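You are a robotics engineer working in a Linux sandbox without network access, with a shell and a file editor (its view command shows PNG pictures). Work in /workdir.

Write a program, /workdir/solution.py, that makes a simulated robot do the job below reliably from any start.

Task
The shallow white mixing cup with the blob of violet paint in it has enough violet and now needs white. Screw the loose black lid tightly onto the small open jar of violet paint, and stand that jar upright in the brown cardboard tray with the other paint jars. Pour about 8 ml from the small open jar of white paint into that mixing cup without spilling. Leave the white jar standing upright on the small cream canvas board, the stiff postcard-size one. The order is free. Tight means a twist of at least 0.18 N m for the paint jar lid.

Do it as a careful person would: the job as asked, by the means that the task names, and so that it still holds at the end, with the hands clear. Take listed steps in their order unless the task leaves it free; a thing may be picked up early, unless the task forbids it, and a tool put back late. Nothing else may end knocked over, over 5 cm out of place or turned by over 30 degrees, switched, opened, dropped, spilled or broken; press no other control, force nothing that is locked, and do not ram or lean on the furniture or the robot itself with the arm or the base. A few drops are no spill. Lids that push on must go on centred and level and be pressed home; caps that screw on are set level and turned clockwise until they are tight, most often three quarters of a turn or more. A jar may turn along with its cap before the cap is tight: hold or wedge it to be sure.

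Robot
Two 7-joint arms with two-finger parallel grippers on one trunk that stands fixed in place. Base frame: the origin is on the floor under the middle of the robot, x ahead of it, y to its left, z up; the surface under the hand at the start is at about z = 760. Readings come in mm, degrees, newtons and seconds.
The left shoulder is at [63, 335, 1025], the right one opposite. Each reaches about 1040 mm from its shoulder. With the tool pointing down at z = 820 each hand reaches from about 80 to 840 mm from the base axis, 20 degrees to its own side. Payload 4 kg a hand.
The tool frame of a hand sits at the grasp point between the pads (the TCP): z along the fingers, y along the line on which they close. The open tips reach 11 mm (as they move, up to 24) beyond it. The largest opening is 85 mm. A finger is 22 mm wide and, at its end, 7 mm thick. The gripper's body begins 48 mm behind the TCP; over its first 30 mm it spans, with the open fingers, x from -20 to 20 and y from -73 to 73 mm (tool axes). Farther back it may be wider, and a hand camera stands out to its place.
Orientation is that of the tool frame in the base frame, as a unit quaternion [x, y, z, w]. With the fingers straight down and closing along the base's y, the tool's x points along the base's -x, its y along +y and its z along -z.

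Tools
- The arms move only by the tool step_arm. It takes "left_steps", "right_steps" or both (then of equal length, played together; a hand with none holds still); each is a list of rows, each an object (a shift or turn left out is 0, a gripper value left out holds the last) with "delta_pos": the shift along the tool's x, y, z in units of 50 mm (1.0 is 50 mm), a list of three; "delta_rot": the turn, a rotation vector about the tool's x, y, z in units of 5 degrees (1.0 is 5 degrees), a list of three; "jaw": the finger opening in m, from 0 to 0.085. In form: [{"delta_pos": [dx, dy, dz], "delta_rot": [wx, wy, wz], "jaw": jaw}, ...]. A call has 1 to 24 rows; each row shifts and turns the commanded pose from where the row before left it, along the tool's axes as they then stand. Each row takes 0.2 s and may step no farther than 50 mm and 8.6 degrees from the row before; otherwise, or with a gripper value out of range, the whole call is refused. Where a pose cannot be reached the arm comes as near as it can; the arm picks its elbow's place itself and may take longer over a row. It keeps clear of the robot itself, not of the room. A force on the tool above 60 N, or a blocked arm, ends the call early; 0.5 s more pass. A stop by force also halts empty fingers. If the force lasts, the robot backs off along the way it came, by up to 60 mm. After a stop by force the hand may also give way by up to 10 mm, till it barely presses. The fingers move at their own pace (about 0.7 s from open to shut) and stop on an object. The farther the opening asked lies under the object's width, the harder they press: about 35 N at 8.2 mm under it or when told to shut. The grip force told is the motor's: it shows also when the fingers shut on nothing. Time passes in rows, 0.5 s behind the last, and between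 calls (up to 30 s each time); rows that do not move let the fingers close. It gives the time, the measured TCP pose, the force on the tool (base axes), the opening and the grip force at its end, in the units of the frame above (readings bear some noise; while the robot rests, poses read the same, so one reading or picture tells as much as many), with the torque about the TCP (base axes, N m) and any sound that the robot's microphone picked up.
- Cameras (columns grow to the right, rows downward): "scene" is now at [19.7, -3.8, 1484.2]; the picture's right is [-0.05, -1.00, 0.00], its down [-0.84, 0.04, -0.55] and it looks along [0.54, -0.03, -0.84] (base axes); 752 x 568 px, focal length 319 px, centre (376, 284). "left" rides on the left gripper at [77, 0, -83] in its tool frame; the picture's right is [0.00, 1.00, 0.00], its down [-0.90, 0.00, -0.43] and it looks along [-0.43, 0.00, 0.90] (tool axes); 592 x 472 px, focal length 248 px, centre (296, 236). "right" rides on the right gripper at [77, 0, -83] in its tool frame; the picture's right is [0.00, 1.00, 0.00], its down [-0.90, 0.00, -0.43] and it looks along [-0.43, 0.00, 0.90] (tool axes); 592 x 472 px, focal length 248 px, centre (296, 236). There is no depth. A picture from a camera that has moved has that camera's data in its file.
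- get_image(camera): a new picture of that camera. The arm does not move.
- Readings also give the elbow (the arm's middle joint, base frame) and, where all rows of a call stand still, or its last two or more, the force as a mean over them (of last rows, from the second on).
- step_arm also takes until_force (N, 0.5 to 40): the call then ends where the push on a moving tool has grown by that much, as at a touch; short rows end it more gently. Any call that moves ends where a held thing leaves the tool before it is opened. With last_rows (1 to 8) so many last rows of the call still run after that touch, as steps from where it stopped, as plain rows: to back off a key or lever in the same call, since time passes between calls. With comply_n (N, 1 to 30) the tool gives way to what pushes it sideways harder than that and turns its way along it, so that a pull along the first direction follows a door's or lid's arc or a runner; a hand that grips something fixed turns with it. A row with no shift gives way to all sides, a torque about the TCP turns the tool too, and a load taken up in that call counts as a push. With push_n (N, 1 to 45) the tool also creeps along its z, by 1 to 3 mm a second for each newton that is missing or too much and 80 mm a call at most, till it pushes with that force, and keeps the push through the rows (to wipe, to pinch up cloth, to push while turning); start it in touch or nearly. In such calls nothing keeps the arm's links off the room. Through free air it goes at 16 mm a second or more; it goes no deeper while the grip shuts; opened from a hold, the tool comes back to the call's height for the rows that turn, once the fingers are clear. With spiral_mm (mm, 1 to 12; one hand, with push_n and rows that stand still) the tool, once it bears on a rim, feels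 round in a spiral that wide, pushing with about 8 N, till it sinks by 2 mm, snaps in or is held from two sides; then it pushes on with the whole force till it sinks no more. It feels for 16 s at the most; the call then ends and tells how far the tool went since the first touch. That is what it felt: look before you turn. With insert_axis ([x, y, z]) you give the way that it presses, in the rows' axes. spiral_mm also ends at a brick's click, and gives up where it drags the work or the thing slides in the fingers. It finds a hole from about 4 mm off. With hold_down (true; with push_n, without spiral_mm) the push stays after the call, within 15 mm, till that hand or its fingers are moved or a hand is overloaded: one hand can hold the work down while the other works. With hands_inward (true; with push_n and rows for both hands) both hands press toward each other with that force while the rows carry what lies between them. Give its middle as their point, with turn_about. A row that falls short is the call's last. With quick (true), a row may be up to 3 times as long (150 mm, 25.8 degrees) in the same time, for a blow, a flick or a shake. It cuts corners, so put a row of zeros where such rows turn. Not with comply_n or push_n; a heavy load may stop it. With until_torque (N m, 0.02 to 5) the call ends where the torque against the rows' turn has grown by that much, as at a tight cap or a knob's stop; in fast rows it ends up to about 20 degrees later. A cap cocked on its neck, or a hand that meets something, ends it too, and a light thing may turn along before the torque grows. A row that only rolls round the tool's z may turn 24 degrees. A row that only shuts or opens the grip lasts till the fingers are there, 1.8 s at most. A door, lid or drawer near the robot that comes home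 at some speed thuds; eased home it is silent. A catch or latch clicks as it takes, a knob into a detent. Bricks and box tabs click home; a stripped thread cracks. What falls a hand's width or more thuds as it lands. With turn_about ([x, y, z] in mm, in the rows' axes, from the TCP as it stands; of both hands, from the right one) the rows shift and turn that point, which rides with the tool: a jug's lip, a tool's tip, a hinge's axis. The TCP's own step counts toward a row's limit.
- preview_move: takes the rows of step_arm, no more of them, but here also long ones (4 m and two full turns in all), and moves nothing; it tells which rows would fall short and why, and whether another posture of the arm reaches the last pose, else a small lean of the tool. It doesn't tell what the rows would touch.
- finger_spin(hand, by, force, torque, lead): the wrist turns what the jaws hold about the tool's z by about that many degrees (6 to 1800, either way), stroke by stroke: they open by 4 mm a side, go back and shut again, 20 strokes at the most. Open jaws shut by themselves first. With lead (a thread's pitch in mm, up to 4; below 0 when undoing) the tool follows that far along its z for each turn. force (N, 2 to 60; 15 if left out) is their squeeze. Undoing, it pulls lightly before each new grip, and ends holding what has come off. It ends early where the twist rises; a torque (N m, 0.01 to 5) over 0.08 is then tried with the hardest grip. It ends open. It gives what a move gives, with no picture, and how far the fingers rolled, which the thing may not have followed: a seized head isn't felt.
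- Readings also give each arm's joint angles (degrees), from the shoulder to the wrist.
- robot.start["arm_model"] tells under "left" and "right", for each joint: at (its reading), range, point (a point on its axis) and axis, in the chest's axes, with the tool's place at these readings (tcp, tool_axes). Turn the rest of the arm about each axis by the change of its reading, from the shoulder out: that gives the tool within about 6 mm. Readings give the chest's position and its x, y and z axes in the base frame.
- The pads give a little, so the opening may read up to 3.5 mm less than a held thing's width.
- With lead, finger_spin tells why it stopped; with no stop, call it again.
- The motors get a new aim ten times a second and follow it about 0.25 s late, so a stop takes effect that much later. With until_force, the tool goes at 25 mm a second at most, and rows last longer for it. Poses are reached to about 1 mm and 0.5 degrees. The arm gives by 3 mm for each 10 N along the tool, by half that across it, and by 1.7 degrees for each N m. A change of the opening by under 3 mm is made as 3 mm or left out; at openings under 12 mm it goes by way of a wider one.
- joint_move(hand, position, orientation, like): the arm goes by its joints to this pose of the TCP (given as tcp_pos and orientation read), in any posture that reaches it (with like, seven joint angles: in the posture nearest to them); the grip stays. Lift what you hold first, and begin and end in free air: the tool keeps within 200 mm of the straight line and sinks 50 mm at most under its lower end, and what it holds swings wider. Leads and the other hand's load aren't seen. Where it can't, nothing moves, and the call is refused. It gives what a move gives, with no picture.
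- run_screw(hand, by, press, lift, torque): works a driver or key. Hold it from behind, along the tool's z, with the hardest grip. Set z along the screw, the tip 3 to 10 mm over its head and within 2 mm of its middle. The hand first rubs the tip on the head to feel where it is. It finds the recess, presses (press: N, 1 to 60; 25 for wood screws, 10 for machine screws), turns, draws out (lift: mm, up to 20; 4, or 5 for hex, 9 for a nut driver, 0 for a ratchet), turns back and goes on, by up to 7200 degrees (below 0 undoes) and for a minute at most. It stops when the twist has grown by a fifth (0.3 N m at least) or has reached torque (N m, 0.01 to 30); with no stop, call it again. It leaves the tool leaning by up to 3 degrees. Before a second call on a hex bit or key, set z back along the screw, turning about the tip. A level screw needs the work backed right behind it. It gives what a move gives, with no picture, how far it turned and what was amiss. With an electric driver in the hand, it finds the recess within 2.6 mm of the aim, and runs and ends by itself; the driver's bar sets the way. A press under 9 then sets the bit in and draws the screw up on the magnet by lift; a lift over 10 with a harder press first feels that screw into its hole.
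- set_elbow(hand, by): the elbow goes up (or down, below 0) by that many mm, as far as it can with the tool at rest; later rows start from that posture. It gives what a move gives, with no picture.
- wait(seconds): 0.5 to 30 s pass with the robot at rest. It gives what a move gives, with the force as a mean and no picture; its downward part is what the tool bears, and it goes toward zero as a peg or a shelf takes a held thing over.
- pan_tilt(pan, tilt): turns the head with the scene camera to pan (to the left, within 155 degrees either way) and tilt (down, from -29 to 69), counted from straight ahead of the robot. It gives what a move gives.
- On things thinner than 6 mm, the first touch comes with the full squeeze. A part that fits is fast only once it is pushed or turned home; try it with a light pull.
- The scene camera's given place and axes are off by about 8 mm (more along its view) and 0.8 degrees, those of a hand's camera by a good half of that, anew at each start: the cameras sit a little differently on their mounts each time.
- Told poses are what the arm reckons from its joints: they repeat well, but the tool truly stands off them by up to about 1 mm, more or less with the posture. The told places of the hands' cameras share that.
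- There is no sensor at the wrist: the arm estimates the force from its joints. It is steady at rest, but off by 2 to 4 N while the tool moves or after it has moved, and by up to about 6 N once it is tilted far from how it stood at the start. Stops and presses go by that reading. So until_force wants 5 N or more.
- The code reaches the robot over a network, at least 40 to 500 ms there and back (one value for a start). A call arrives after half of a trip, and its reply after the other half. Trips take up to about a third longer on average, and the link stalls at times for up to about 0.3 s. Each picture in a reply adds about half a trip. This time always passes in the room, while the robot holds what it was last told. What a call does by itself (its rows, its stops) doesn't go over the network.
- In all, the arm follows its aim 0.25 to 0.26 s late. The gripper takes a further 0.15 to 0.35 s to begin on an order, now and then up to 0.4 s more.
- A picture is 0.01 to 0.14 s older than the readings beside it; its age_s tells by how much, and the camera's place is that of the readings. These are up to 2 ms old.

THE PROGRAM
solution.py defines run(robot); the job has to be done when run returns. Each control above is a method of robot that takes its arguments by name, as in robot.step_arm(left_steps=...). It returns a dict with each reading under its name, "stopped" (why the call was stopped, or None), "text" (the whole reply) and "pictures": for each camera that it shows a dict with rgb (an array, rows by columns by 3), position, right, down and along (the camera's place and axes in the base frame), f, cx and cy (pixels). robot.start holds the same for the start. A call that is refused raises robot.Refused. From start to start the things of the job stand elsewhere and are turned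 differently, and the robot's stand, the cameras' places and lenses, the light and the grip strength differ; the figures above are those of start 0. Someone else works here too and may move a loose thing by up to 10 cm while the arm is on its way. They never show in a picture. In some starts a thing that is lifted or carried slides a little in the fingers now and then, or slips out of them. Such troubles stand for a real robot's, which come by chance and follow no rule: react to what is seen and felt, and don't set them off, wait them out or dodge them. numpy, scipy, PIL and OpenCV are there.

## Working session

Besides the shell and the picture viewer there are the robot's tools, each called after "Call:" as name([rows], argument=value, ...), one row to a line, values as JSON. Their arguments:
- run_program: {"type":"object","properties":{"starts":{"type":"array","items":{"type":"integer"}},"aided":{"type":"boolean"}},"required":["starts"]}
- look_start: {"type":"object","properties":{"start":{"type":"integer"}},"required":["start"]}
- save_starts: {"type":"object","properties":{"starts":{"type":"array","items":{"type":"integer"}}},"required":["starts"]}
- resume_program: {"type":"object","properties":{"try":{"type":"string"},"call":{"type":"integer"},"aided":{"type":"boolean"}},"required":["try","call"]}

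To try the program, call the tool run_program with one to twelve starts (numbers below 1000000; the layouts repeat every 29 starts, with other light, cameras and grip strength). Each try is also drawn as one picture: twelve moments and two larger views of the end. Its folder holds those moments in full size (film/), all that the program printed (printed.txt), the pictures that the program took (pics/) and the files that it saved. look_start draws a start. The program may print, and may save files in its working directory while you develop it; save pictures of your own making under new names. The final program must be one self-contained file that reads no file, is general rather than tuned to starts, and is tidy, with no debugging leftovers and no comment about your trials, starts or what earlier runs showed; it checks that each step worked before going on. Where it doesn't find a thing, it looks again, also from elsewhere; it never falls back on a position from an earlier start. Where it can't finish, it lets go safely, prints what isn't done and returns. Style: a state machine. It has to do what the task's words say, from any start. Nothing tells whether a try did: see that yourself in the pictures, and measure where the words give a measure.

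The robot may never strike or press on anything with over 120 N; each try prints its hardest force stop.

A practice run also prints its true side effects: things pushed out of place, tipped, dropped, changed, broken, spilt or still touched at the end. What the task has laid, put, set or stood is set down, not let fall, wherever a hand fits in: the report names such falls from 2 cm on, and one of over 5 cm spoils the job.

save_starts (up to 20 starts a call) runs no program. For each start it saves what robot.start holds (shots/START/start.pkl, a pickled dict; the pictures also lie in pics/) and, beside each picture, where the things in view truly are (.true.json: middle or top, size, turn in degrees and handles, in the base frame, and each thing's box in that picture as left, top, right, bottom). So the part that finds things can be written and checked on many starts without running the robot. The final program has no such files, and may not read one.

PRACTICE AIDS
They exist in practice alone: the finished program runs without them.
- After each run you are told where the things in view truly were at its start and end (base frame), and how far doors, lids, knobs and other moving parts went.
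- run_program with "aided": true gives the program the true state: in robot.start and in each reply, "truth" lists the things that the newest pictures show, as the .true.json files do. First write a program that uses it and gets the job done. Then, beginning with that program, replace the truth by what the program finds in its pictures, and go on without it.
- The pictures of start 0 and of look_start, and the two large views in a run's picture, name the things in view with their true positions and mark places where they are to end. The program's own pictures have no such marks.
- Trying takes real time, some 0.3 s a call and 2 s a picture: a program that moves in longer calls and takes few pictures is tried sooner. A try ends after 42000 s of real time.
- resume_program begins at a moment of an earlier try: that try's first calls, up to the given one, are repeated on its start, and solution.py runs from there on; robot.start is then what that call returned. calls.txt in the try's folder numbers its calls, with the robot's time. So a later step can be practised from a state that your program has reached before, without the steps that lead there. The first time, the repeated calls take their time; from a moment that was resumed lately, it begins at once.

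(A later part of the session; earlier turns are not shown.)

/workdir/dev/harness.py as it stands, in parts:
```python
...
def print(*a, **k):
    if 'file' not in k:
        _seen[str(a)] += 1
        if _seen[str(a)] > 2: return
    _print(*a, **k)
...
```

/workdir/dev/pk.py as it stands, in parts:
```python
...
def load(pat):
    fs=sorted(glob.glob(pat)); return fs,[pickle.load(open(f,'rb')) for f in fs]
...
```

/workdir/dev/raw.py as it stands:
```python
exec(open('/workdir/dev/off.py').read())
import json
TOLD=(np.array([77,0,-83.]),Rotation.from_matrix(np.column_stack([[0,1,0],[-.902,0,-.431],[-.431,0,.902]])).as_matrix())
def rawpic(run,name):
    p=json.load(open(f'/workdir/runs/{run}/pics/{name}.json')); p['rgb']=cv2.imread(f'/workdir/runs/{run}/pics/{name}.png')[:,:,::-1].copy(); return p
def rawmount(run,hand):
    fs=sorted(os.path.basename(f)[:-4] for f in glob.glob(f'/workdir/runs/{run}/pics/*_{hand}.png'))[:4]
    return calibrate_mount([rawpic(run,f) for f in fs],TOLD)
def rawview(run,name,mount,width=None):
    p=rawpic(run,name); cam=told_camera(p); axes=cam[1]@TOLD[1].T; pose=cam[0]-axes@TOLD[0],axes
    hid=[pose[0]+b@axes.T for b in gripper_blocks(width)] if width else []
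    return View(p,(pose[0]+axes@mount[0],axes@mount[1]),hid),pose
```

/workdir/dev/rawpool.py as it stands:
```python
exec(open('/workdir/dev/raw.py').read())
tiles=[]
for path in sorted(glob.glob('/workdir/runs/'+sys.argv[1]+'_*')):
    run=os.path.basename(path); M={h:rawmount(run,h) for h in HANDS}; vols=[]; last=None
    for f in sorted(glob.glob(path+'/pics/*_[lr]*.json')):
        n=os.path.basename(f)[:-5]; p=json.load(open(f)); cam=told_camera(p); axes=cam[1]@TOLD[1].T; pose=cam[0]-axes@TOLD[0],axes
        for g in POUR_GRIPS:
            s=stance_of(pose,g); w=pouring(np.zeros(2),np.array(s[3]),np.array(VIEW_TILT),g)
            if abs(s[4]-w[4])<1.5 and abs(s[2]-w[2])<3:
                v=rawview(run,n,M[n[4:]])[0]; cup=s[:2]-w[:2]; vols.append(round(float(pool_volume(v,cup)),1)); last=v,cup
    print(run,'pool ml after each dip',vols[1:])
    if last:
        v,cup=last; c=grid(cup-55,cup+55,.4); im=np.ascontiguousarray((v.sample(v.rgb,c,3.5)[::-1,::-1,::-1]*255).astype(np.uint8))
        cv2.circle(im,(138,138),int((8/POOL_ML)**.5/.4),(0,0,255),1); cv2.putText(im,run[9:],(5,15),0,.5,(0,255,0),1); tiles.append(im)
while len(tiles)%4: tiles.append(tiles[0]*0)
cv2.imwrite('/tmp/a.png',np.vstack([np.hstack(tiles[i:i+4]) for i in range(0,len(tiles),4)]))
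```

Call:
run_program(starts=[1024,1025,1026,1027,1028,1029,1030,1031,1032,1033,1034,1035])

```text
start 1024: the program ran to its end; ended at 655 s after 320 calls; force stops 0; side effects: none; picture: runs/023_start1024/film.png
truly, at the start (base frame, mm): violet paint jar middle [709.0, -163.0, 779.0], turned -28.0 degrees; paint tray top [929.0, 55.0, 761.0], turned -21.0 degrees; white paint jar middle [367.0, 274.0, 779.0], turned -30.0 degrees; mixing cup middle [300.0, 84.0, 775.0], turned 103.0 degrees; postcard-size canvas board middle [422.0, -231.0, 762.0], turned 133.0 degrees; wide flat paintbrush middle [410.0, -476.0, 764.0], turned -90.0 degrees; sponge middle [580.0, -560.0, 776.0]; bottle cap middle [570.0, 200.0, 766.0], turned -90.0 degrees; fine liner brush middle [621.0, -440.0, 770.0], turned 0.0 degrees; paint jar lid middle [650.0, 190.0, 765.0], turned -90.0 degrees; round paintbrush middle [622.0, -400.0, 771.0], turned 0.0 degrees; blank drawing sheet middle [595.0, 385.0, 760.0], its own corners [[514.0, 485.0, 760.0], [529.0, 275.0, 760.0], [676.0, 285.0, 760.0], [661.0, 495.0, 760.0]], 100% lying open
truly, at the end (base frame, mm): violet paint jar middle [955.0, 69.0, 781.0], turned -14.0 degrees; paint tray top [929.0, 55.0, 761.0], turned -21.0 degrees; white paint jar middle [423.0, -231.0, 783.0], turned -55.0 degrees; mixing cup middle [300.0, 84.0, 775.0], turned 103.0 degrees; postcard-size canvas board middle [422.0, -231.0, 762.0], turned 133.0 degrees; wide flat paintbrush middle [410.0, -476.0, 764.0], turned -90.0 degrees; sponge middle [580.0, -560.0, 776.0]; fine liner brush middle [621.0, -440.0, 770.0], turned 0.0 degrees; blank drawing sheet middle [595.0, 385.0, 760.0], its own corners [[514.0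, 485.0, 760.0], [529.0, 275.0, 760.0], [676.0, 285.0, 760.0], [661.0, 495.0, 760.0]], 100% lying open; round paintbrush middle [622.0, -400.0, 771.0], turned 0.0 degrees; spare mixing cup middle [610.0, -305.0, 775.0], turned -50.0 degrees; pen drawer middle [454.0, 380.0, 656.0], slid to 0.0 (shut 0.0, open 320.0); spare paint drawer middle [454.0, -380.0, 656.0], slid to 0.0 (shut 0.0, open 320.0); brush rest middle [675.0, -420.0, 770.0], turned -90.0 degrees; pen cap middle [675.0, 593.0, 766.0], turned 5.0 degrees; sketch pen middle [670.0, 646.0, 765.0], turned 5.0 degrees
truly, parts that move: spare paint drawer slides from 0 (shut) to 320 (open) mm: 0 at the start, 0 to 0 on the way, 0 at the end; pen drawer slides from 0 (shut) to 320 (open) mm: 0 at the start, 0 to 0 on the way, 0 at the end; desk fan vanes turns from 0 (shut) to 180 (open) degrees: 0 at the start, 0 to 0 on the way, 0 at the end
Setback: the violet jar has slid in the right hand.
Setback: joint_move was refused: it found no way there; nothing moved.
The job is done.

start 1025: the program ran to its end; ended at 479 s after 225 calls; force stops 0; side effects: none; picture: runs/023_start1025/film.png
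truly, at the start (base frame, mm): violet paint jar middle [596.0, 4.0, 779.0], turned 17.0 degrees; paint tray top [895.0, 47.0, 761.0], turned 84.0 degrees; white paint jar middle [366.0, 223.0, 779.0], turned -4.0 degrees; mixing cup middle [401.0, 8.0, 775.0], turned 135.0 degrees; postcard-size canvas board middle [300.0, -287.0, 762.0], turned 98.0 degrees; bottle cap middle [570.0, 250.0, 766.0], turned -90.0 degrees; paint jar lid middle [650.0, 240.0, 765.0], turned -90.0 degrees; grass painting middle [611.0, 49.0, 760.0], its own corners [[537.0, 153.0, 760.0], [540.0, -58.0, 760.0], [688.0, -55.0, 760.0], [687.0, 155.0, 760.0]], 100% lying open; spare mixing cup middle [610.0, -255.0, 775.0], turned -50.0 degrees; blank drawing sheet middle [595.0, 435.0, 760.0], its own corners [[514.0, 534.0, 760.0], [529.0, 325.0, 760.0], [676.0, 335.0, 760.0], [662.0, 545.0, 760.0]], 100% lying open; round paintbrush middle [622.0, -350.0, 771.0], turned 0.0 degrees; wide flat paintbrush middle [410.0, -426.0, 764.0], turned -90.0 degrees; fine liner brush middle [620.0, -390.0, 770.0], turned 0.0 degrees; small bottle cap middle [828.0, 271.0, 769.0], turned -10.0 degrees; water jar middle [770.0, -205.0, 804.0], turned -90.0 degrees; brush rest middle [675.0, -370.0, 770.0], turned -90.0 degrees
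truly, at the end (base frame, mm): violet paint jar middle [887.0, 99.0, 781.0], turned -3.0 degrees; paint tray top [895.0, 47.0, 761.0], turned 84.0 degrees; white paint jar middle [302.0, -291.0, 783.0], turned -25.0 degrees; mixing cup middle [401.0, 8.0, 775.0], turned 135.0 degrees; postcard-size canvas board middle [300.0, -287.0, 762.0], turned 98.0 degrees; wide flat paintbrush middle [410.0, -426.0, 764.0], turned -90.0 degrees; sponge middle [580.0, -510.0, 776.0]; blank drawing sheet middle [595.0, 435.0, 760.0], its own corners [[514.0, 534.0, 760.0], [529.0, 325.0, 760.0], [676.0, 335.0, 760.0], [662.0, 545.0, 760.0]], 100% lying open; fine liner brush middle [620.0, -390.0, 770.0], turned 0.0 degrees; round paintbrush middle [622.0, -350.0, 771.0], turned 0.0 degrees; pen drawer middle [454.0, 430.0, 656.0], slid to 0.0 (shut 0.0, open 320.0); bottle cap middle [570.0, 250.0, 766.0], turned -90.0 degrees; brush rest middle [675.0, -370.0, 770.0], turned -90.0 degrees; spare paint drawer middle [453.0, -330.0, 656.0], slid to 0.0 (shut 0.0, open 320.0); pen cap middle [675.0, 643.0, 766.0], turned 5.0 degrees; spare mixing cup middle [610.0, -255.0, 775.0], turned -50.0 degrees
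truly, parts that move: spare paint drawer slides from 0 (shut) to 320 (open) mm: 0 at the start, 0 to 0 on the way, 0 at the end; pen drawer slides from 0 (shut) to 320 (open) mm: 0 at the start, 0 to 0 on the way, 0 at the end
The job is done.

start 1026: the program ran to its end; ended at 508 s after 247 calls; force stops 0; side effects: none; picture: runs/023_start1026/film.png
truly, at the start (base frame, mm): violet paint jar middle [698.0, 141.0, 779.0], turned -158.0 degrees; white paint jar middle [469.0, 325.0, 779.0], turned -18.0 degrees; mixing cup middle [278.0, -106.0, 775.0], turned 150.0 degrees; postcard-size canvas board middle [296.0, -234.0, 762.0], turned -177.0 degrees; spare mixing cup middle [610.0, -305.0, 775.0], turned -50.0 degrees; bottle cap middle [570.0, 200.0, 766.0], turned -90.0 degrees; blank drawing sheet middle [595.0, 385.0, 760.0], its own corners [[514.0, 484.0, 760.0], [529.0, 275.0, 760.0], [676.0, 285.0, 760.0], [662.0, 495.0, 760.0]], 100% lying open; paint jar lid middle [650.0, 190.0, 765.0], turned -90.0 degrees; round paintbrush middle [622.0, -400.0, 771.0], turned 0.0 degrees; water jar middle [770.0, -255.0, 804.0], turned -90.0 degrees; fine liner brush middle [620.0, -440.0, 770.0], turned 0.0 degrees; grass painting middle [611.0, -1.0, 760.0], its own corners [[537.0, 103.0, 760.0], [540.0, -108.0, 760.0], [688.0, -105.0, 760.0], [687.0, 105.0, 760.0]], 100% lying open; brush rest middle [675.0, -420.0, 770.0], turned -90.0 degrees; wide flat paintbrush middle [410.0, -476.0, 764.0], turned -90.0 degrees; desk fan vanes middle [843.0, 537.0, 1025.0], turned to 0.0 degrees (shut 0.0, open 180.0); pen drawer middle [454.0, 380.0, 656.0], slid to 0.0 (shut 0.0, open 320.0)
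truly, at the end (base frame, mm): violet paint jar middle [893.0, -6.0, 781.0], turned 148.0 degrees; white paint jar middle [297.0, -234.0, 783.0], turned 6.0 degrees; mixing cup middle [278.0, -106.0, 775.0], turned 150.0 degrees; postcard-size canvas board middle [296.0, -234.0, 762.0], turned -177.0 degrees; wide flat paintbrush middle [410.0, -476.0, 764.0], turned -90.0 degrees; sponge middle [580.0, -560.0, 776.0]; fine liner brush middle [620.0, -440.0, 770.0], turned 0.0 degrees; blank drawing sheet middle [595.0, 385.0, 760.0], its own corners [[514.0, 484.0, 760.0], [529.0, 275.0, 760.0], [676.0, 285.0, 760.0], [662.0, 495.0, 760.0]], 100% lying open; round paintbrush middle [622.0, -400.0, 771.0], turned 0.0 degrees; spare mixing cup middle [610.0, -305.0, 775.0], turned -50.0 degrees; pen drawer middle [454.0, 380.0, 656.0], slid to 0.0 (shut 0.0, open 320.0); spare paint drawer middle [453.0, -380.0, 656.0], slid to 0.0 (shut 0.0, open 320.0); brush rest middle [675.0, -420.0, 770.0], turned -90.0 degrees; pen cap middle [675.0, 593.0, 766.0], turned 5.0 degrees; sketch pen middle [670.0, 646.0, 765.0], turned 5.0 degrees; bottle cap middle [570.0, 200.0, 766.0], turned -90.0 degrees
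truly, parts that move: desk fan vanes turns from 0 (shut) to 180 (open) degrees: 0 at the start, 0 to 0 on the way, 0 at the end; pen drawer slides from 0 (shut) to 320 (open) mm: 0 at the start, 0 to 0 on the way, 0 at the end; spare paint drawer slides from 0 (shut) to 320 (open) mm: 0 at the start, 0 to 0 on the way, 0 at the end; desk fan speed dial turns from 0 (shut) to 120 (open) degrees: 0 at the start, 0 to 0 on the way, 0 at the end
The job is done.

start 1027: the program ran to its end; ended at 432 s after 256 calls; force stops 0; side effects: none; picture: runs/023_start1027/film.png
truly, at the start (base frame, mm): violet paint jar middle [648.0, -114.0, 779.0], turned -57.0 degrees; paint tray top [871.0, -7.0, 761.0], turned 29.0 degrees; white paint jar middle [412.0, 50.0, 779.0], turned -169.0 degrees; mixing cup middle [430.0, 212.0, 775.0], turned -15.0 degrees; postcard-size canvas board middle [255.0, -186.0, 762.0], turned 52.0 degrees; bottle cap middle [520.0, 200.0, 766.0], turned -90.0 degrees; spare mixing cup middle [560.0, -305.0, 775.0], turned -50.0 degrees; paint jar lid middle [600.0, 190.0, 765.0], turned -90.0 degrees; water jar middle [720.0, -255.0, 804.0], turned -90.0 degrees; blank drawing sheet middle [545.0, 385.0, 760.0], its own corners [[464.0, 484.0, 760.0], [479.0, 275.0, 760.0], [626.0, 285.0, 760.0], [612.0, 495.0, 760.0]], 100% lying open; round paintbrush middle [572.0, -400.0, 771.0], turned 0.0 degrees; grass painting middle [561.0, -1.0, 760.0], its own corners [[487.0, 103.0, 760.0], [490.0, -108.0, 760.0], [638.0, -105.0, 760.0], [637.0, 105.0, 760.0]], 100% lying open; fine liner brush middle [570.0, -440.0, 770.0], turned 0.0 degrees; brush rest middle [625.0, -420.0, 770.0], turned -90.0 degrees; water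 bottle cap middle [850.0, -170.0, 867.0], turned -90.0 degrees; small bottle cap middle [778.0, 221.0, 769.0], turned -10.0 degrees
truly, at the end (base frame, mm): violet paint jar middle [914.0, 40.0, 781.0], turned -88.0 degrees; white paint jar middle [257.0, -184.0, 783.0], turned -168.0 degrees; mixing cup middle [430.0, 212.0, 775.0], turned -15.0 degrees; postcard-size canvas board middle [255.0, -186.0, 762.0], turned 52.0 degrees; wide flat paintbrush middle [360.0, -476.0, 764.0], turned -90.0 degrees; sponge middle [530.0, -560.0, 776.0]; fine liner brush middle [570.0, -440.0, 770.0], turned 0.0 degrees; blank drawing sheet middle [545.0, 385.0, 760.0], its own corners [[464.0, 484.0, 760.0], [479.0, 275.0, 760.0], [626.0, 285.0, 760.0], [612.0, 495.0, 760.0]], 100% lying open; round paintbrush middle [572.0, -400.0, 771.0], turned 0.0 degrees; brush rest middle [625.0, -420.0, 770.0], turned -90.0 degrees; spare mixing cup middle [560.0, -305.0, 775.0], turned -50.0 degrees; pen cap middle [625.0, 593.0, 766.0], turned 5.0 degrees; sketch pen middle [620.0, 646.0, 765.0], turned 5.0 degrees; desk fan vanes middle [793.0, 537.0, 1025.0], turned to 0.0 degrees (shut 0.0, open 180.0); bottle cap middle [520.0, 200.0, 766.0], turned -90.0 degrees
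truly, parts that move: desk fan vanes turns from 0 (shut) to 180 (open) degrees: 0 at the start, 0 to 0 on the way, 0 at the end; desk fan speed dial turns from 0 (shut) to 120 (open) degrees: 0 at the start, 0 to 0 on the way, 0 at the end
The job is done.

start 1028: the program ran to its end; ended at 392 s after 218 calls; force stops 0; side effects: none; picture: runs/023_start1028/film.png
truly, at the start (base frame, mm): violet paint jar middle [497.0, 95.0, 779.0], turned 152.0 degrees; paint tray top [819.0, 33.0, 761.0], turned -15.0 degrees; white paint jar middle [363.0, 304.0, 779.0], turned -1.0 degrees; mixing cup middle [320.0, 201.0, 775.0], turned -177.0 degrees; postcard-size canvas board middle [250.0, -24.0, 762.0], turned -6.0 degrees; grass painting middle [561.0, -1.0, 760.0], its own corners [[487.0, 103.0, 760.0], [490.0, -108.0, 760.0], [638.0, -105.0, 760.0], [637.0, 105.0, 760.0]], 100% lying open; bottle cap middle [520.0, 200.0, 766.0], turned -90.0 degrees; blank drawing sheet middle [545.0, 385.0, 760.0], its own corners [[464.0, 484.0, 760.0], [479.0, 275.0, 760.0], [626.0, 285.0, 760.0], [612.0, 495.0, 760.0]], 100% lying open; paint jar lid middle [600.0, 190.0, 765.0], turned -90.0 degrees; spare mixing cup middle [560.0, -305.0, 775.0], turned -50.0 degrees; desk fan vanes middle [793.0, 537.0, 1025.0], turned to 0.0 degrees (shut 0.0, open 180.0); paint jar lid middle [740.0, 26.0, 796.0], turned -7.0 degrees; green paint jar middle [740.0, 26.0, 781.0], turned -7.0 degrees
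truly, at the end (base frame, mm): violet paint jar middle [889.0, 36.0, 781.0], turned 31.0 degrees; paint tray top [819.0, 33.0, 761.0], turned -15.0 degrees; white paint jar middle [253.0, -25.0, 783.0], turned -22.0 degrees; mixing cup middle [320.0, 201.0, 775.0], turned -177.0 degrees; postcard-size canvas board middle [250.0, -24.0, 762.0], turned -6.0 degrees; wide flat paintbrush middle [360.0, -476.0, 764.0], turned -90.0 degrees; sponge middle [530.0, -560.0, 776.0]; fine liner brush middle [570.0, -440.0, 770.0], turned 0.0 degrees; blank drawing sheet middle [545.0, 385.0, 760.0], its own corners [[464.0, 484.0, 760.0], [479.0, 275.0, 760.0], [626.0, 285.0, 760.0], [612.0, 495.0, 760.0]], 100% lying open; round paintbrush middle [572.0, -400.0, 771.0], turned 0.0 degrees; brush rest middle [625.0, -420.0, 770.0], turned -90.0 degrees; spare mixing cup middle [560.0, -305.0, 775.0], turned -50.0 degrees; pen cap middle [625.0, 593.0, 766.0], turned 5.0 degrees; sketch pen middle [620.0, 646.0, 765.0], turned 5.0 degrees; desk fan vanes middle [793.0, 537.0, 1025.0], turned to 0.0 degrees (shut 0.0, open 180.0); bottle cap middle [520.0, 200.0, 766.0], turned -90.0 degrees
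truly, parts that move: desk fan vanes turns from 0 (shut) to 180 (open) degrees: 0 at the start, 0 to 0 on the way, 0 at the end
The job is done.

start 1029: the program ran to its end; ended at 416 s after 240 calls; force stops 0; side effects: none; picture: runs/023_start1029/film.png
truly, at the start (base frame, mm): violet paint jar middle [494.0, 83.0, 779.0], turned -120.0 degrees; paint tray top [871.0, -12.0, 761.0], turned -120.0 degrees; white paint jar middle [461.0, -65.0, 779.0], turned -36.0 degrees; mixing cup middle [271.0, 143.0, 775.0], turned -176.0 degrees; postcard-size canvas board middle [342.0, -167.0, 762.0], turned 21.0 degrees; bottle cap middle [520.0, 200.0, 766.0], turned -90.0 degrees; spare mixing cup middle [560.0, -305.0, 775.0], turned -50.0 degrees; paint jar lid middle [600.0, 190.0, 765.0], turned -90.0 degrees; grass painting middle [561.0, -1.0, 760.0], its own corners [[487.0, 103.0, 760.0], [490.0, -108.0, 760.0], [638.0, -105.0, 760.0], [637.0, 105.0, 760.0]], 100% lying open; round paintbrush middle [572.0, -400.0, 771.0], turned 0.0 degrees; blank drawing sheet middle [545.0, 385.0, 760.0], its own corners [[464.0, 484.0, 760.0], [479.0, 275.0, 760.0], [626.0, 285.0, 760.0], [612.0, 495.0, 760.0]], 100% lying open; water jar middle [720.0, -255.0, 804.0], turned -90.0 degrees; fine liner brush middle [570.0, -440.0, 770.0], turned 0.0 degrees; brush rest middle [625.0, -420.0, 770.0], turned -90.0 degrees; wide flat paintbrush middle [360.0, -476.0, 764.0], turned -90.0 degrees
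truly, at the end (base frame, mm): violet paint jar middle [850.0, -84.0, 781.0], turned -180.0 degrees; white paint jar middle [344.0, -167.0, 783.0], turned -46.0 degrees; mixing cup middle [271.0, 143.0, 775.0], turned -176.0 degrees; postcard-size canvas board middle [342.0, -167.0, 762.0], turned 21.0 degrees; wide flat paintbrush middle [360.0, -476.0, 764.0], turned -90.0 degrees; sponge middle [530.0, -560.0, 776.0]; fine liner brush middle [570.0, -440.0, 770.0], turned 0.0 degrees; blank drawing sheet middle [545.0, 385.0, 760.0], its own corners [[464.0, 484.0, 760.0], [479.0, 275.0, 760.0], [626.0, 285.0, 760.0], [612.0, 495.0, 760.0]], 100% lying open; round paintbrush middle [572.0, -400.0, 771.0], turned 0.0 degrees; brush rest middle [625.0, -420.0, 770.0], turned -90.0 degrees; spare mixing cup middle [560.0, -305.0, 775.0], turned -50.0 degrees; pen cap middle [625.0, 593.0, 766.0], turned 5.0 degrees; sketch pen middle [620.0, 646.0, 765.0], turned 5.0 degrees; desk fan vanes middle [793.0, 537.0, 1025.0], turned to 0.0 degrees (shut 0.0, open 180.0); bottle cap middle [520.0, 200.0, 766.0], turned -90.0 degrees
truly, parts that move: desk fan vanes turns from 0 (shut) to 180 (open) degrees: 0 at the start, 0 to 0 on the way, 0 at the end
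The job is done.

start 1030: the program ran to its end; ended at 579 s after 307 calls; force stops 0; side effects: none; picture: runs/023_start1030/film.png
truly, at the start (base frame, mm): violet paint jar middle [686.0, -167.0, 779.0], turned 107.0 degrees; paint tray top [810.0, 64.0, 761.0], turned -166.0 degrees; white paint jar middle [443.0, 159.0, 779.0], turned 32.0 degrees; mixing cup middle [438.0, -267.0, 775.0], turned -175.0 degrees; postcard-size canvas board middle [241.0, -41.0, 762.0], turned -161.0 degrees; spare mixing cup middle [560.0, -305.0, 775.0], turned -50.0 degrees; round paintbrush middle [572.0, -400.0, 771.0], turned 0.0 degrees; fine liner brush middle [570.0, -440.0, 770.0], turned 0.0 degrees; water jar middle [720.0, -255.0, 804.0], turned -90.0 degrees; brush rest middle [625.0, -420.0, 770.0], turned -90.0 degrees; wide flat paintbrush middle [360.0, -476.0, 764.0], turned -90.0 degrees; bottle cap middle [520.0, 200.0, 766.0], turned -90.0 degrees; grass painting middle [561.0, -1.0, 760.0], its own corners [[487.0, 103.0, 760.0], [490.0, -108.0, 760.0], [638.0, -105.0, 760.0], [637.0, 105.0, 760.0]], 100% lying open; sponge middle [530.0, -560.0, 776.0]; paint jar lid middle [600.0, 190.0, 765.0], turned -90.0 degrees; water bottle cap middle [850.0, -170.0, 867.0], turned -90.0 degrees
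truly, at the end (base frame, mm): violet paint jar middle [765.0, 33.0, 781.0], turned 45.0 degrees; paint tray top [810.0, 64.0, 761.0], turned -166.0 degrees; white paint jar middle [240.0, -40.0, 783.0], turned 65.0 degrees; mixing cup middle [438.0, -267.0, 775.0], turned -175.0 degrees; postcard-size canvas board middle [241.0, -41.0, 762.0], turned -161.0 degrees; wide flat paintbrush middle [360.0, -476.0, 764.0], turned -90.0 degrees; sponge middle [530.0, -560.0, 776.0]; fine liner brush middle [570.0, -440.0, 770.0], turned 0.0 degrees; blank drawing sheet middle [545.0, 385.0, 760.0], its own corners [[464.0, 484.0, 760.0], [479.0, 275.0, 760.0], [626.0, 285.0, 760.0], [612.0, 495.0, 760.0]], 100% lying open; round paintbrush middle [572.0, -400.0, 771.0], turned 0.0 degrees; brush rest middle [625.0, -420.0, 770.0], turned -90.0 degrees; spare mixing cup middle [560.0, -305.0, 775.0], turned -50.0 degrees; pen cap middle [625.0, 593.0, 766.0], turned 5.0 degrees; sketch pen middle [620.0, 646.0, 765.0], turned 5.0 degrees; desk fan vanes middle [793.0, 537.0, 1025.0], turned to 0.0 degrees (shut 0.0, open 180.0); bottle cap middle [520.0, 200.0, 766.0], turned -90.0 degrees
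truly, parts that move: desk fan vanes turns from 0 (shut) to 180 (open) degrees: 0 at the start, 0 to 0 on the way, 0 at the end
Setback: the lid slipped out of the left hand.
The job is done.

start 1031: the program ran to its end; ended at 532 s after 251 calls; force stops 0; side effects: none; picture: runs/023_start1031/film.png
truly, at the start (base frame, mm): violet paint jar middle [519.0, -169.0, 779.0], turned 145.0 degrees; paint tray top [859.0, -94.0, 761.0], turned -163.0 degrees; white paint jar middle [264.0, 149.0, 779.0], turned -166.0 degrees; mixing cup middle [245.0, 11.0, 775.0], turned 49.0 degrees; postcard-size canvas board middle [281.0, -324.0, 762.0], turned 77.0 degrees; bottle cap middle [520.0, 150.0, 766.0], turned -90.0 degrees; paint jar lid middle [600.0, 140.0, 765.0], turned -90.0 degrees; grass painting middle [561.0, -51.0, 760.0], its own corners [[487.0, 53.0, 760.0], [490.0, -158.0, 760.0], [638.0, -155.0, 760.0], [637.0, 55.0, 760.0]], 100% lying open; spare mixing cup middle [560.0, -355.0, 775.0], turned -50.0 degrees; round paintbrush middle [572.0, -450.0, 771.0], turned 0.0 degrees; blank drawing sheet middle [545.0, 335.0, 760.0], its own corners [[464.0, 434.0, 760.0], [479.0, 225.0, 760.0], [626.0, 235.0, 760.0], [612.0, 445.0, 760.0]], 100% lying open; fine liner brush middle [570.0, -490.0, 770.0], turned 0.0 degrees; water jar middle [720.0, -305.0, 804.0], turned -90.0 degrees; brush rest middle [625.0, -470.0, 770.0], turned -90.0 degrees; wide flat paintbrush middle [360.0, -526.0, 764.0], turned -90.0 degrees; small bottle cap middle [778.0, 171.0, 769.0], turned -10.0 degrees
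truly, at the end (base frame, mm): violet paint jar middle [799.0, -128.0, 781.0], turned 122.0 degrees; paint tray top [859.0, -94.0, 761.0], turned -163.0 degrees; white paint jar middle [283.0, -322.0, 783.0], turned -166.0 degrees; mixing cup middle [245.0, 11.0, 775.0], turned 49.0 degrees; postcard-size canvas board middle [281.0, -324.0, 762.0], turned 77.0 degrees; wide flat paintbrush middle [360.0, -526.0, 764.0], turned -90.0 degrees; sponge middle [530.0, -610.0, 776.0]; fine liner brush middle [570.0, -490.0, 770.0], turned 0.0 degrees; round paintbrush middle [572.0, -450.0, 771.0], turned 0.0 degrees; spare mixing cup middle [560.0, -355.0, 775.0], turned -50.0 degrees; blank drawing sheet middle [545.0, 335.0, 760.0], its own corners [[464.0, 434.0, 760.0], [479.0, 225.0, 760.0], [626.0, 235.0, 760.0], [612.0, 445.0, 760.0]], 100% lying open; brush rest middle [625.0, -470.0, 770.0], turned -90.0 degrees; pen cap middle [625.0, 543.0, 766.0], turned 5.0 degrees; sketch pen middle [620.0, 596.0, 765.0], turned 5.0 degrees; desk fan vanes middle [793.0, 487.0, 1025.0], turned to 0.0 degrees (shut 0.0, open 180.0)
truly, parts that move: desk fan vanes turns from 0 (shut) to 180 (open) degrees: 0 at the start, 0 to 0 on the way, 0 at the end
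The job is done.

start 1032: the program ran to its end; ended at 509 s after 264 calls; force stops 0; side effects: none; picture: runs/023_start1032/film.png
truly, at the start (base frame, mm): violet paint jar middle [485.0, -132.0, 779.0], turned 163.0 degrees; paint tray top [845.0, 30.0, 761.0], turned -144.0 degrees; white paint jar middle [331.0, 271.0, 779.0], turned 43.0 degrees; mixing cup middle [426.0, 46.0, 775.0], turned -176.0 degrees; postcard-size canvas board middle [340.0, -151.0, 762.0], turned -3.0 degrees; bottle cap middle [520.0, 250.0, 766.0], turned -90.0 degrees; paint jar lid middle [600.0, 240.0, 765.0], turned -90.0 degrees; blank drawing sheet middle [545.0, 435.0, 760.0], its own corners [[464.0, 534.0, 760.0], [479.0, 325.0, 760.0], [626.0, 335.0, 760.0], [612.0, 545.0, 760.0]], 100% lying open; spare mixing cup middle [560.0, -255.0, 775.0], turned -50.0 degrees; grass painting middle [561.0, 49.0, 760.0], its own corners [[487.0, 153.0, 760.0], [490.0, -58.0, 760.0], [638.0, -55.0, 760.0], [637.0, 155.0, 760.0]], 100% lying open; round paintbrush middle [572.0, -350.0, 771.0], turned 0.0 degrees; fine liner brush middle [570.0, -390.0, 770.0], turned 0.0 degrees; water jar middle [720.0, -205.0, 804.0], turned -90.0 degrees; wide flat paintbrush middle [360.0, -426.0, 764.0], turned -90.0 degrees; brush rest middle [625.0, -370.0, 770.0], turned -90.0 degrees; small bottle cap middle [778.0, 271.0, 769.0], turned -10.0 degrees
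truly, at the end (base frame, mm): violet paint jar middle [797.0, -27.0, 781.0], turned -150.0 degrees; white paint jar middle [340.0, -152.0, 783.0], turned 29.0 degrees; mixing cup middle [426.0, 46.0, 775.0], turned -176.0 degrees; postcard-size canvas board middle [340.0, -151.0, 762.0], turned -3.0 degrees; wide flat paintbrush middle [360.0, -426.0, 764.0], turned -90.0 degrees; sponge middle [530.0, -510.0, 776.0]; blank drawing sheet middle [545.0, 435.0, 760.0], its own corners [[464.0, 534.0, 760.0], [479.0, 325.0, 760.0], [626.0, 335.0, 760.0], [612.0, 545.0, 760.0]], 100% lying open; fine liner brush middle [570.0, -390.0, 770.0], turned 0.0 degrees; round paintbrush middle [572.0, -350.0, 771.0], turned 0.0 degrees; brush rest middle [625.0, -370.0, 770.0], turned -90.0 degrees; pen cap middle [625.0, 643.0, 766.0], turned 5.0 degrees; bottle cap middle [520.0, 250.0, 766.0], turned -90.0 degrees; spare mixing cup middle [560.0, -255.0, 775.0], turned -50.0 degrees; sketch pen middle [620.0, 696.0, 765.0], turned 5.0 degrees; desk fan vanes middle [793.0, 587.0, 1025.0], turned to 0.0 degrees (shut 0.0, open 180.0)
truly, parts that move: desk fan vanes turns from 0 (shut) to 180 (open) degrees: 0 at the start, 0 to 0 on the way, 0 at the end
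The job is done.

start 1033: the program ran to its end; ended at 432 s after 224 calls; force stops 0; side effects: none; picture: runs/023_start1033/film.png
truly, at the start (base frame, mm): violet paint jar middle [523.0, 101.0, 779.0], turned 94.0 degrees; paint tray top [860.0, 14.0, 761.0], turned 74.0 degrees; white paint jar middle [405.0, 186.0, 779.0], turned -1.0 degrees; mixing cup middle [367.0, -38.0, 775.0], turned -169.0 degrees; postcard-size canvas board middle [416.0, -198.0, 762.0], turned -15.0 degrees; blank drawing sheet middle [595.0, 335.0, 760.0], its own corners [[514.0, 434.0, 760.0], [529.0, 225.0, 760.0], [676.0, 235.0, 760.0], [662.0, 445.0, 760.0]], 100% lying open; bottle cap middle [570.0, 150.0, 766.0], turned -90.0 degrees; paint jar lid middle [650.0, 140.0, 765.0], turned -90.0 degrees; pen drawer middle [454.0, 330.0, 656.0], slid to 0.0 (shut 0.0, open 320.0); grass painting middle [611.0, -51.0, 760.0], its own corners [[537.0, 53.0, 760.0], [540.0, -158.0, 760.0], [688.0, -155.0, 760.0], [687.0, 55.0, 760.0]], 100% lying open; pen cap middle [675.0, 543.0, 766.0], turned 5.0 degrees; desk fan vanes middle [843.0, 487.0, 1025.0], turned to 0.0 degrees (shut 0.0, open 180.0); spare mixing cup middle [610.0, -355.0, 775.0], turned -50.0 degrees; bottle cap middle [828.0, 265.0, 768.0], turned -90.0 degrees; wide bottle cap middle [828.0, 218.0, 768.0], turned -50.0 degrees
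truly, at the end (base frame, mm): violet paint jar middle [857.0, 65.0, 781.0], turned 23.0 degrees; paint tray top [860.0, 14.0, 761.0], turned 74.0 degrees; white paint jar middle [416.0, -198.0, 783.0], turned -32.0 degrees; mixing cup middle [367.0, -38.0, 775.0], turned -169.0 degrees; postcard-size canvas board middle [416.0, -198.0, 762.0], turned -15.0 degrees; wide flat paintbrush middle [410.0, -526.0, 764.0], turned -90.0 degrees; sponge middle [580.0, -610.0, 776.0]; fine liner brush middle [620.0, -490.0, 770.0], turned 0.0 degrees; round paintbrush middle [622.0, -450.0, 771.0], turned 0.0 degrees; spare mixing cup middle [610.0, -355.0, 775.0], turned -50.0 degrees; blank drawing sheet middle [595.0, 335.0, 760.0], its own corners [[514.0, 434.0, 760.0], [529.0, 225.0, 760.0], [676.0, 235.0, 760.0], [662.0, 445.0, 760.0]], 100% lying open; spare paint drawer middle [453.0, -430.0, 656.0], slid to 0.0 (shut 0.0, open 320.0); brush rest middle [675.0, -470.0, 770.0], turned -90.0 degrees; pen cap middle [675.0, 543.0, 766.0], turned 5.0 degrees; sketch pen middle [670.0, 596.0, 765.0], turned 5.0 degrees; pen drawer middle [454.0, 330.0, 656.0], slid to 0.0 (shut 0.0, open 320.0)
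truly, parts that move: pen drawer slides from 0 (shut) to 320 (open) mm: 0 at the start, 0 to 0 on the way, 0 at the end; desk fan vanes turns from 0 (shut) to 180 (open) degrees: 0 at the start, 0 to 0 on the way, 0 at the end; spare paint drawer slides from 0 (shut) to 320 (open) mm: 0 at the start, 0 to 0 on the way, 0 at the end
The job is done.

start 1034: the program ran to its end; ended at 462 s after 267 calls; force stops 0; side effects: none; picture: runs/023_start1034/film.png
truly, at the start (base frame, mm): violet paint jar middle [559.0, -83.0, 779.0], turned 51.0 degrees; paint tray top [791.0, -14.0, 761.0], turned -73.0 degrees; white paint jar middle [288.0, 176.0, 779.0], turned -36.0 degrees; mixing cup middle [416.0, -116.0, 775.0], turned 164.0 degrees; postcard-size canvas board middle [268.0, -152.0, 762.0], turned -110.0 degrees; bottle cap middle [520.0, 200.0, 766.0], turned -90.0 degrees; spare mixing cup middle [560.0, -305.0, 775.0], turned -50.0 degrees; paint jar lid middle [600.0, 190.0, 765.0], turned -90.0 degrees; grass painting middle [561.0, 0.0, 760.0], its own corners [[487.0, 103.0, 760.0], [490.0, -108.0, 760.0], [638.0, -104.0, 760.0], [637.0, 105.0, 760.0]], 100% lying open; round paintbrush middle [572.0, -400.0, 771.0], turned 0.0 degrees; fine liner brush middle [571.0, -440.0, 770.0], turned 0.0 degrees; wide flat paintbrush middle [360.0, -476.0, 764.0], turned -90.0 degrees; water jar middle [720.0, -255.0, 804.0], turned -90.0 degrees; blank drawing sheet middle [545.0, 385.0, 760.0], its own corners [[464.0, 485.0, 760.0], [479.0, 275.0, 760.0], [626.0, 285.0, 760.0], [611.0, 495.0, 760.0]], 100% lying open
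truly, at the end (base frame, mm): violet paint jar middle [819.0, -39.0, 781.0], turned 75.0 degrees; paint tray top [791.0, -14.0, 761.0], turned -73.0 degrees; white paint jar middle [269.0, -152.0, 783.0], turned -56.0 degrees; mixing cup middle [416.0, -116.0, 775.0], turned 164.0 degrees; postcard-size canvas board middle [268.0, -152.0, 762.0], turned -110.0 degrees; wide flat paintbrush middle [360.0, -476.0, 764.0], turned -90.0 degrees; sponge middle [530.0, -560.0, 776.0]; fine liner brush middle [571.0, -440.0, 770.0], turned 0.0 degrees; blank drawing sheet middle [545.0, 385.0, 760.0], its own corners [[464.0, 485.0, 760.0], [479.0, 275.0, 760.0], [626.0, 285.0, 760.0], [611.0, 495.0, 760.0]], 100% lying open; round paintbrush middle [572.0, -400.0, 771.0], turned 0.0 degrees; brush rest middle [625.0, -420.0, 770.0], turned -90.0 degrees; spare mixing cup middle [560.0, -305.0, 775.0], turned -50.0 degrees; pen cap middle [625.0, 593.0, 766.0], turned 5.0 degrees; sketch pen middle [620.0, 646.0, 765.0], turned 5.0 degrees; desk fan vanes middle [793.0, 538.0, 1025.0], turned to 0.0 degrees (shut 0.0, open 180.0); bottle cap middle [520.0, 200.0, 766.0], turned -90.0 degrees
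truly, parts that move: desk fan vanes turns from 0 (shut) to 180 (open) degrees: 0 at the start, 0 to 0 on the way, 0 at the end
The job is done.

start 1035: the program ran to its end; ended at 438 s after 249 calls; force stops 0; side effects: none; picture: runs/023_start1035/film.png
truly, at the start (base frame, mm): violet paint jar middle [549.0, -92.0, 779.0], turned 59.0 degrees; paint tray top [779.0, -9.0, 761.0], turned 175.0 degrees; white paint jar middle [368.0, 14.0, 779.0], turned -3.0 degrees; mixing cup middle [287.0, 58.0, 775.0], turned 175.0 degrees; postcard-size canvas board middle [239.0, -186.0, 762.0], turned 121.0 degrees; bottle cap middle [520.0, 200.0, 766.0], turned -90.0 degrees; paint jar lid middle [600.0, 190.0, 765.0], turned -90.0 degrees; blank drawing sheet middle [545.0, 385.0, 760.0], its own corners [[464.0, 484.0, 760.0], [479.0, 275.0, 760.0], [626.0, 285.0, 760.0], [612.0, 495.0, 760.0]], 100% lying open; spare mixing cup middle [560.0, -305.0, 775.0], turned -50.0 degrees; grass painting middle [561.0, -1.0, 760.0], its own corners [[487.0, 103.0, 760.0], [490.0, -108.0, 760.0], [638.0, -105.0, 760.0], [637.0, 105.0, 760.0]], 100% lying open; round paintbrush middle [572.0, -400.0, 771.0], turned 0.0 degrees; paint jar lid middle [706.0, 24.0, 796.0], turned 170.0 degrees; water jar middle [720.0, -255.0, 804.0], turned -90.0 degrees; wide bottle cap middle [778.0, 268.0, 768.0], turned -50.0 degrees; small bottle cap middle [778.0, 221.0, 769.0], turned -10.0 degrees; bottle cap middle [778.0, 315.0, 768.0], turned -90.0 degrees
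truly, at the end (base frame, mm): violet paint jar middle [746.0, -25.0, 781.0], turned 49.0 degrees; paint tray top [779.0, -9.0, 761.0], turned 175.0 degrees; white paint jar middle [240.0, -185.0, 783.0], turned 17.0 degrees; mixing cup middle [261.0, -15.0, 775.0], turned 175.0 degrees; postcard-size canvas board middle [239.0, -186.0, 762.0], turned 121.0 degrees; wide flat paintbrush middle [360.0, -476.0, 764.0], turned -90.0 degrees; sponge middle [530.0, -560.0, 776.0]; fine liner brush middle [570.0, -440.0, 770.0], turned 0.0 degrees; blank drawing sheet middle [545.0, 385.0, 760.0], its own corners [[464.0, 484.0, 760.0], [479.0, 275.0, 760.0], [626.0, 285.0, 760.0], [612.0, 495.0, 760.0]], 100% lying open; round paintbrush middle [572.0, -400.0, 771.0], turned 0.0 degrees; brush rest middle [625.0, -420.0, 770.0], turned -90.0 degrees; spare mixing cup middle [560.0, -305.0, 775.0], turned -50.0 degrees; pen cap middle [625.0, 593.0, 766.0], turned 5.0 degrees; sketch pen middle [620.0, 646.0, 765.0], turned 5.0 degrees; desk fan vanes middle [793.0, 537.0, 1025.0], turned to 0.0 degrees (shut 0.0, open 180.0); bottle cap middle [520.0, 200.0, 766.0], turned -90.0 degrees
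truly, parts that move: desk fan vanes turns from 0 (shut) to 180 (open) degrees: 0 at the start, 0 to 0 on the way, 0 at the end
The job is done.
```

```bash
cd /workdir && python3 dev/rawpool.py 023; grep -n -i "refus" runs/023_start1024/calls.txt | head; sed -n 1,12p runs/023_start1024/calls.txt | cut -c1-260; ls runs/023_start1024
```

```text
023_start1024 pool ml after each dip [3.2, 5.6, 7.7, 8.2]
023_start1025 pool ml after each dip [3.4, 5.9, 7.4, 9.0]
023_start1026 pool ml after each dip [3.4, 6.0, 11.6, 8.2]
023_start1027 pool ml after each dip [3.5, 5.8, 7.7, 10.9]
023_start1028 pool ml after each dip [3.3, 6.0, 7.4, 8.5]
023_start1029 pool ml after each dip [3.1, 5.8, 9.3, 10.0]
023_start1030 pool ml after each dip [2.9, 4.8, 6.7, 8.5, 9.7]
023_start1031 pool ml after each dip [3.4, 5.6, 7.6, 10.2]
023_start1032 pool ml after each dip [3.6, 6.0, 8.5, 8.7]
023_start1033 pool ml after each dip [3.4, 6.0, 7.7, 9.5]
023_start1034 pool ml after each dip [3.4, 6.0, 7.9, 8.4]
023_start1035 pool ml after each dip [3.3, 5.6, 7.3, 8.5]
1 1.0 s step_arm
2 2.0 s step_arm
3 3.8 s joint_move
4 5.6 s joint_move
5 5.7 s get_image
6 20.1 s joint_move
7 20.2 s get_image
8 25.2 s joint_move
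9 25.3 s get_image
10 32.5 s joint_move
11 48.1 s joint_move
12 48.2 s get_image
calls.txt
film
film.png
pics
printed.txt
solution.py
```

View /tmp/a.png

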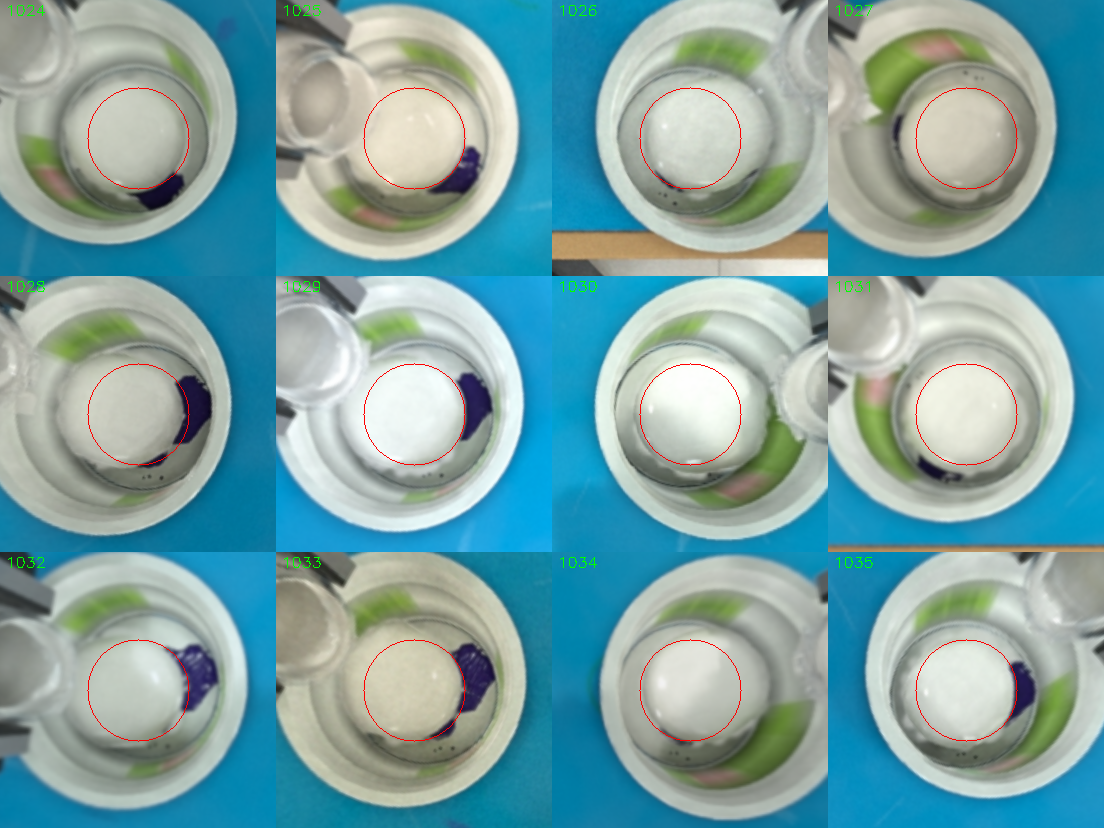

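```bash
cd /workdir && ls dev; grep -il "ml" dev/*.py | head -20; ls runs | cut -c1-3 | uniq -c | tr '\n' ' '; grep -h -i "pool\|twist" runs/020_start*/log.txt | head -30; python3 - <<'EOF'
import json,glob
f=glob.glob('/workdir/shots/0/pics/*scene*.true.json')[0]
for t in json.load(open(f)) if isinstance(json.load(open(f)),list) else json.load(open(f)).get('things',[]):
    if 'jar' in t['name'] or 'cup' in t['name']: print(t)
EOF
```

```text
E.npy
S.npy
S2.npy
a.png
b.png
build.sh
c.sh
col.py
crop.py
dome.py
e1.py
e2.py
e3.py
e4.py
exp_pour.py
fake.py
final_019.py
final_021.py
fing.py
fing2.py
fing3.py
force.txt
harness.py
kin.py
lib0.py
m0.png
m1.png
m2.png
margin.py
mont.py
off.py
pairs.pkl
pairs.py
pk.py
pokes.py
pool_view.py
pourseq.py
prog.py
q.py
raw.py
rawpool.py
rawshow.py
show.py
slips.py
strokes.py
sub.py
sum.py
t_arm.py
t_bias.py
t_clut.py
t_find.py
t_fit.py
t_jars.py
t_ov.py
t_ov2.py
t_plan.py
t_plan2.py
t_reach.py
t_seat.py
t_slide.py
t_slide2.py
t_stow.py
t_tr.py
t_up.py
tab.py
dev/final_019.py
dev/final_021.py
dev/prog.py
dev/rawpool.py
      1 003       1 004       3 005       3 006       3 007       1 008       3 009      12 010       6 011       8 012      12 013      10 014      12 015      12 016       1 017       2 018      12 019       4 020      12 021       1 022      12 023   pool_volume 3.34
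  pool_volume 5.89
  pool_volume 7.89
  pool_volume 9.84
  pool_volume 3.86
  pool_volume 6.3
  pool_volume 7.15
  pool_volume 7.44
  pool_volume 3.34
  pool_volume 5.38
  pool_volume 6.86
  pool_volume 7.44
  pool_volume 2.5
  pool_volume 4.88
  pool_volume 6.71
  pool_volume 8.36
  pool_volume 9.67
{'name': 'violet paint jar', 'centre': [644.0, -135.0, 779.0], 'size': [31.0, 31.0, 38.0], 'yaw': 71.0, 'tilt': 0, 'foot_top_z': [760.0, 798.0], 'box': [401, 225, 412, 240]}
{'name': 'white paint jar', 'centre': [263.0, 264.0, 779.0], 'size': [31.0, 31.0, 38.0], 'yaw': 4.0, 'tilt': 0, 'foot_top_z': [760.0, 798.0], 'box': [238, 357, 256, 374]}
{'name': 'mixing cup', 'centre': [269.0, 165.0, 775.0], 'size': [85.0, 85.0, 30.0], 'yaw': 144.0, 'tilt': 0, 'foot_top_z': [760.0, 790.0], 'box': [271, 341, 310, 378]}
{'name': 'spare mixing cup', 'centre': [560.0, -255.0, 775.0], 'size': [85.0, 85.0, 30.0], 'yaw': -50.0, 'tilt': 0, 'foot_top_z': [760.0, 790.0], 'box': [438, 239, 469, 265]}
{'name': 'paint jar lid', 'centre': [600.0, 240.0, 765.0], 'size': [29.0, 29.0, 10.0], 'yaw': -90.0, 'tilt': 0, 'foot_top_z': [760.0, 770.0], 'box': [272, 246, 283, 256]}
{'name': 'water jar', 'centre': [720.0, -205.0, 804.0], 'size': [68.0, 68.0, 88.0], 'yaw': -90.0, 'tilt': 0, 'foot_top_z': [760.0, 848.0], 'box': [417, 189, 441, 224]}
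{'name': 'paint jar lid', 'centre': [758.0, 198.0, 796.0], 'size': [29.0, 29.0, 10.0], 'yaw': 5.0, 'tilt': 0, 'foot_top_z': [791.0, 801.0], 'box': [290, 199, 300, 208]}
```

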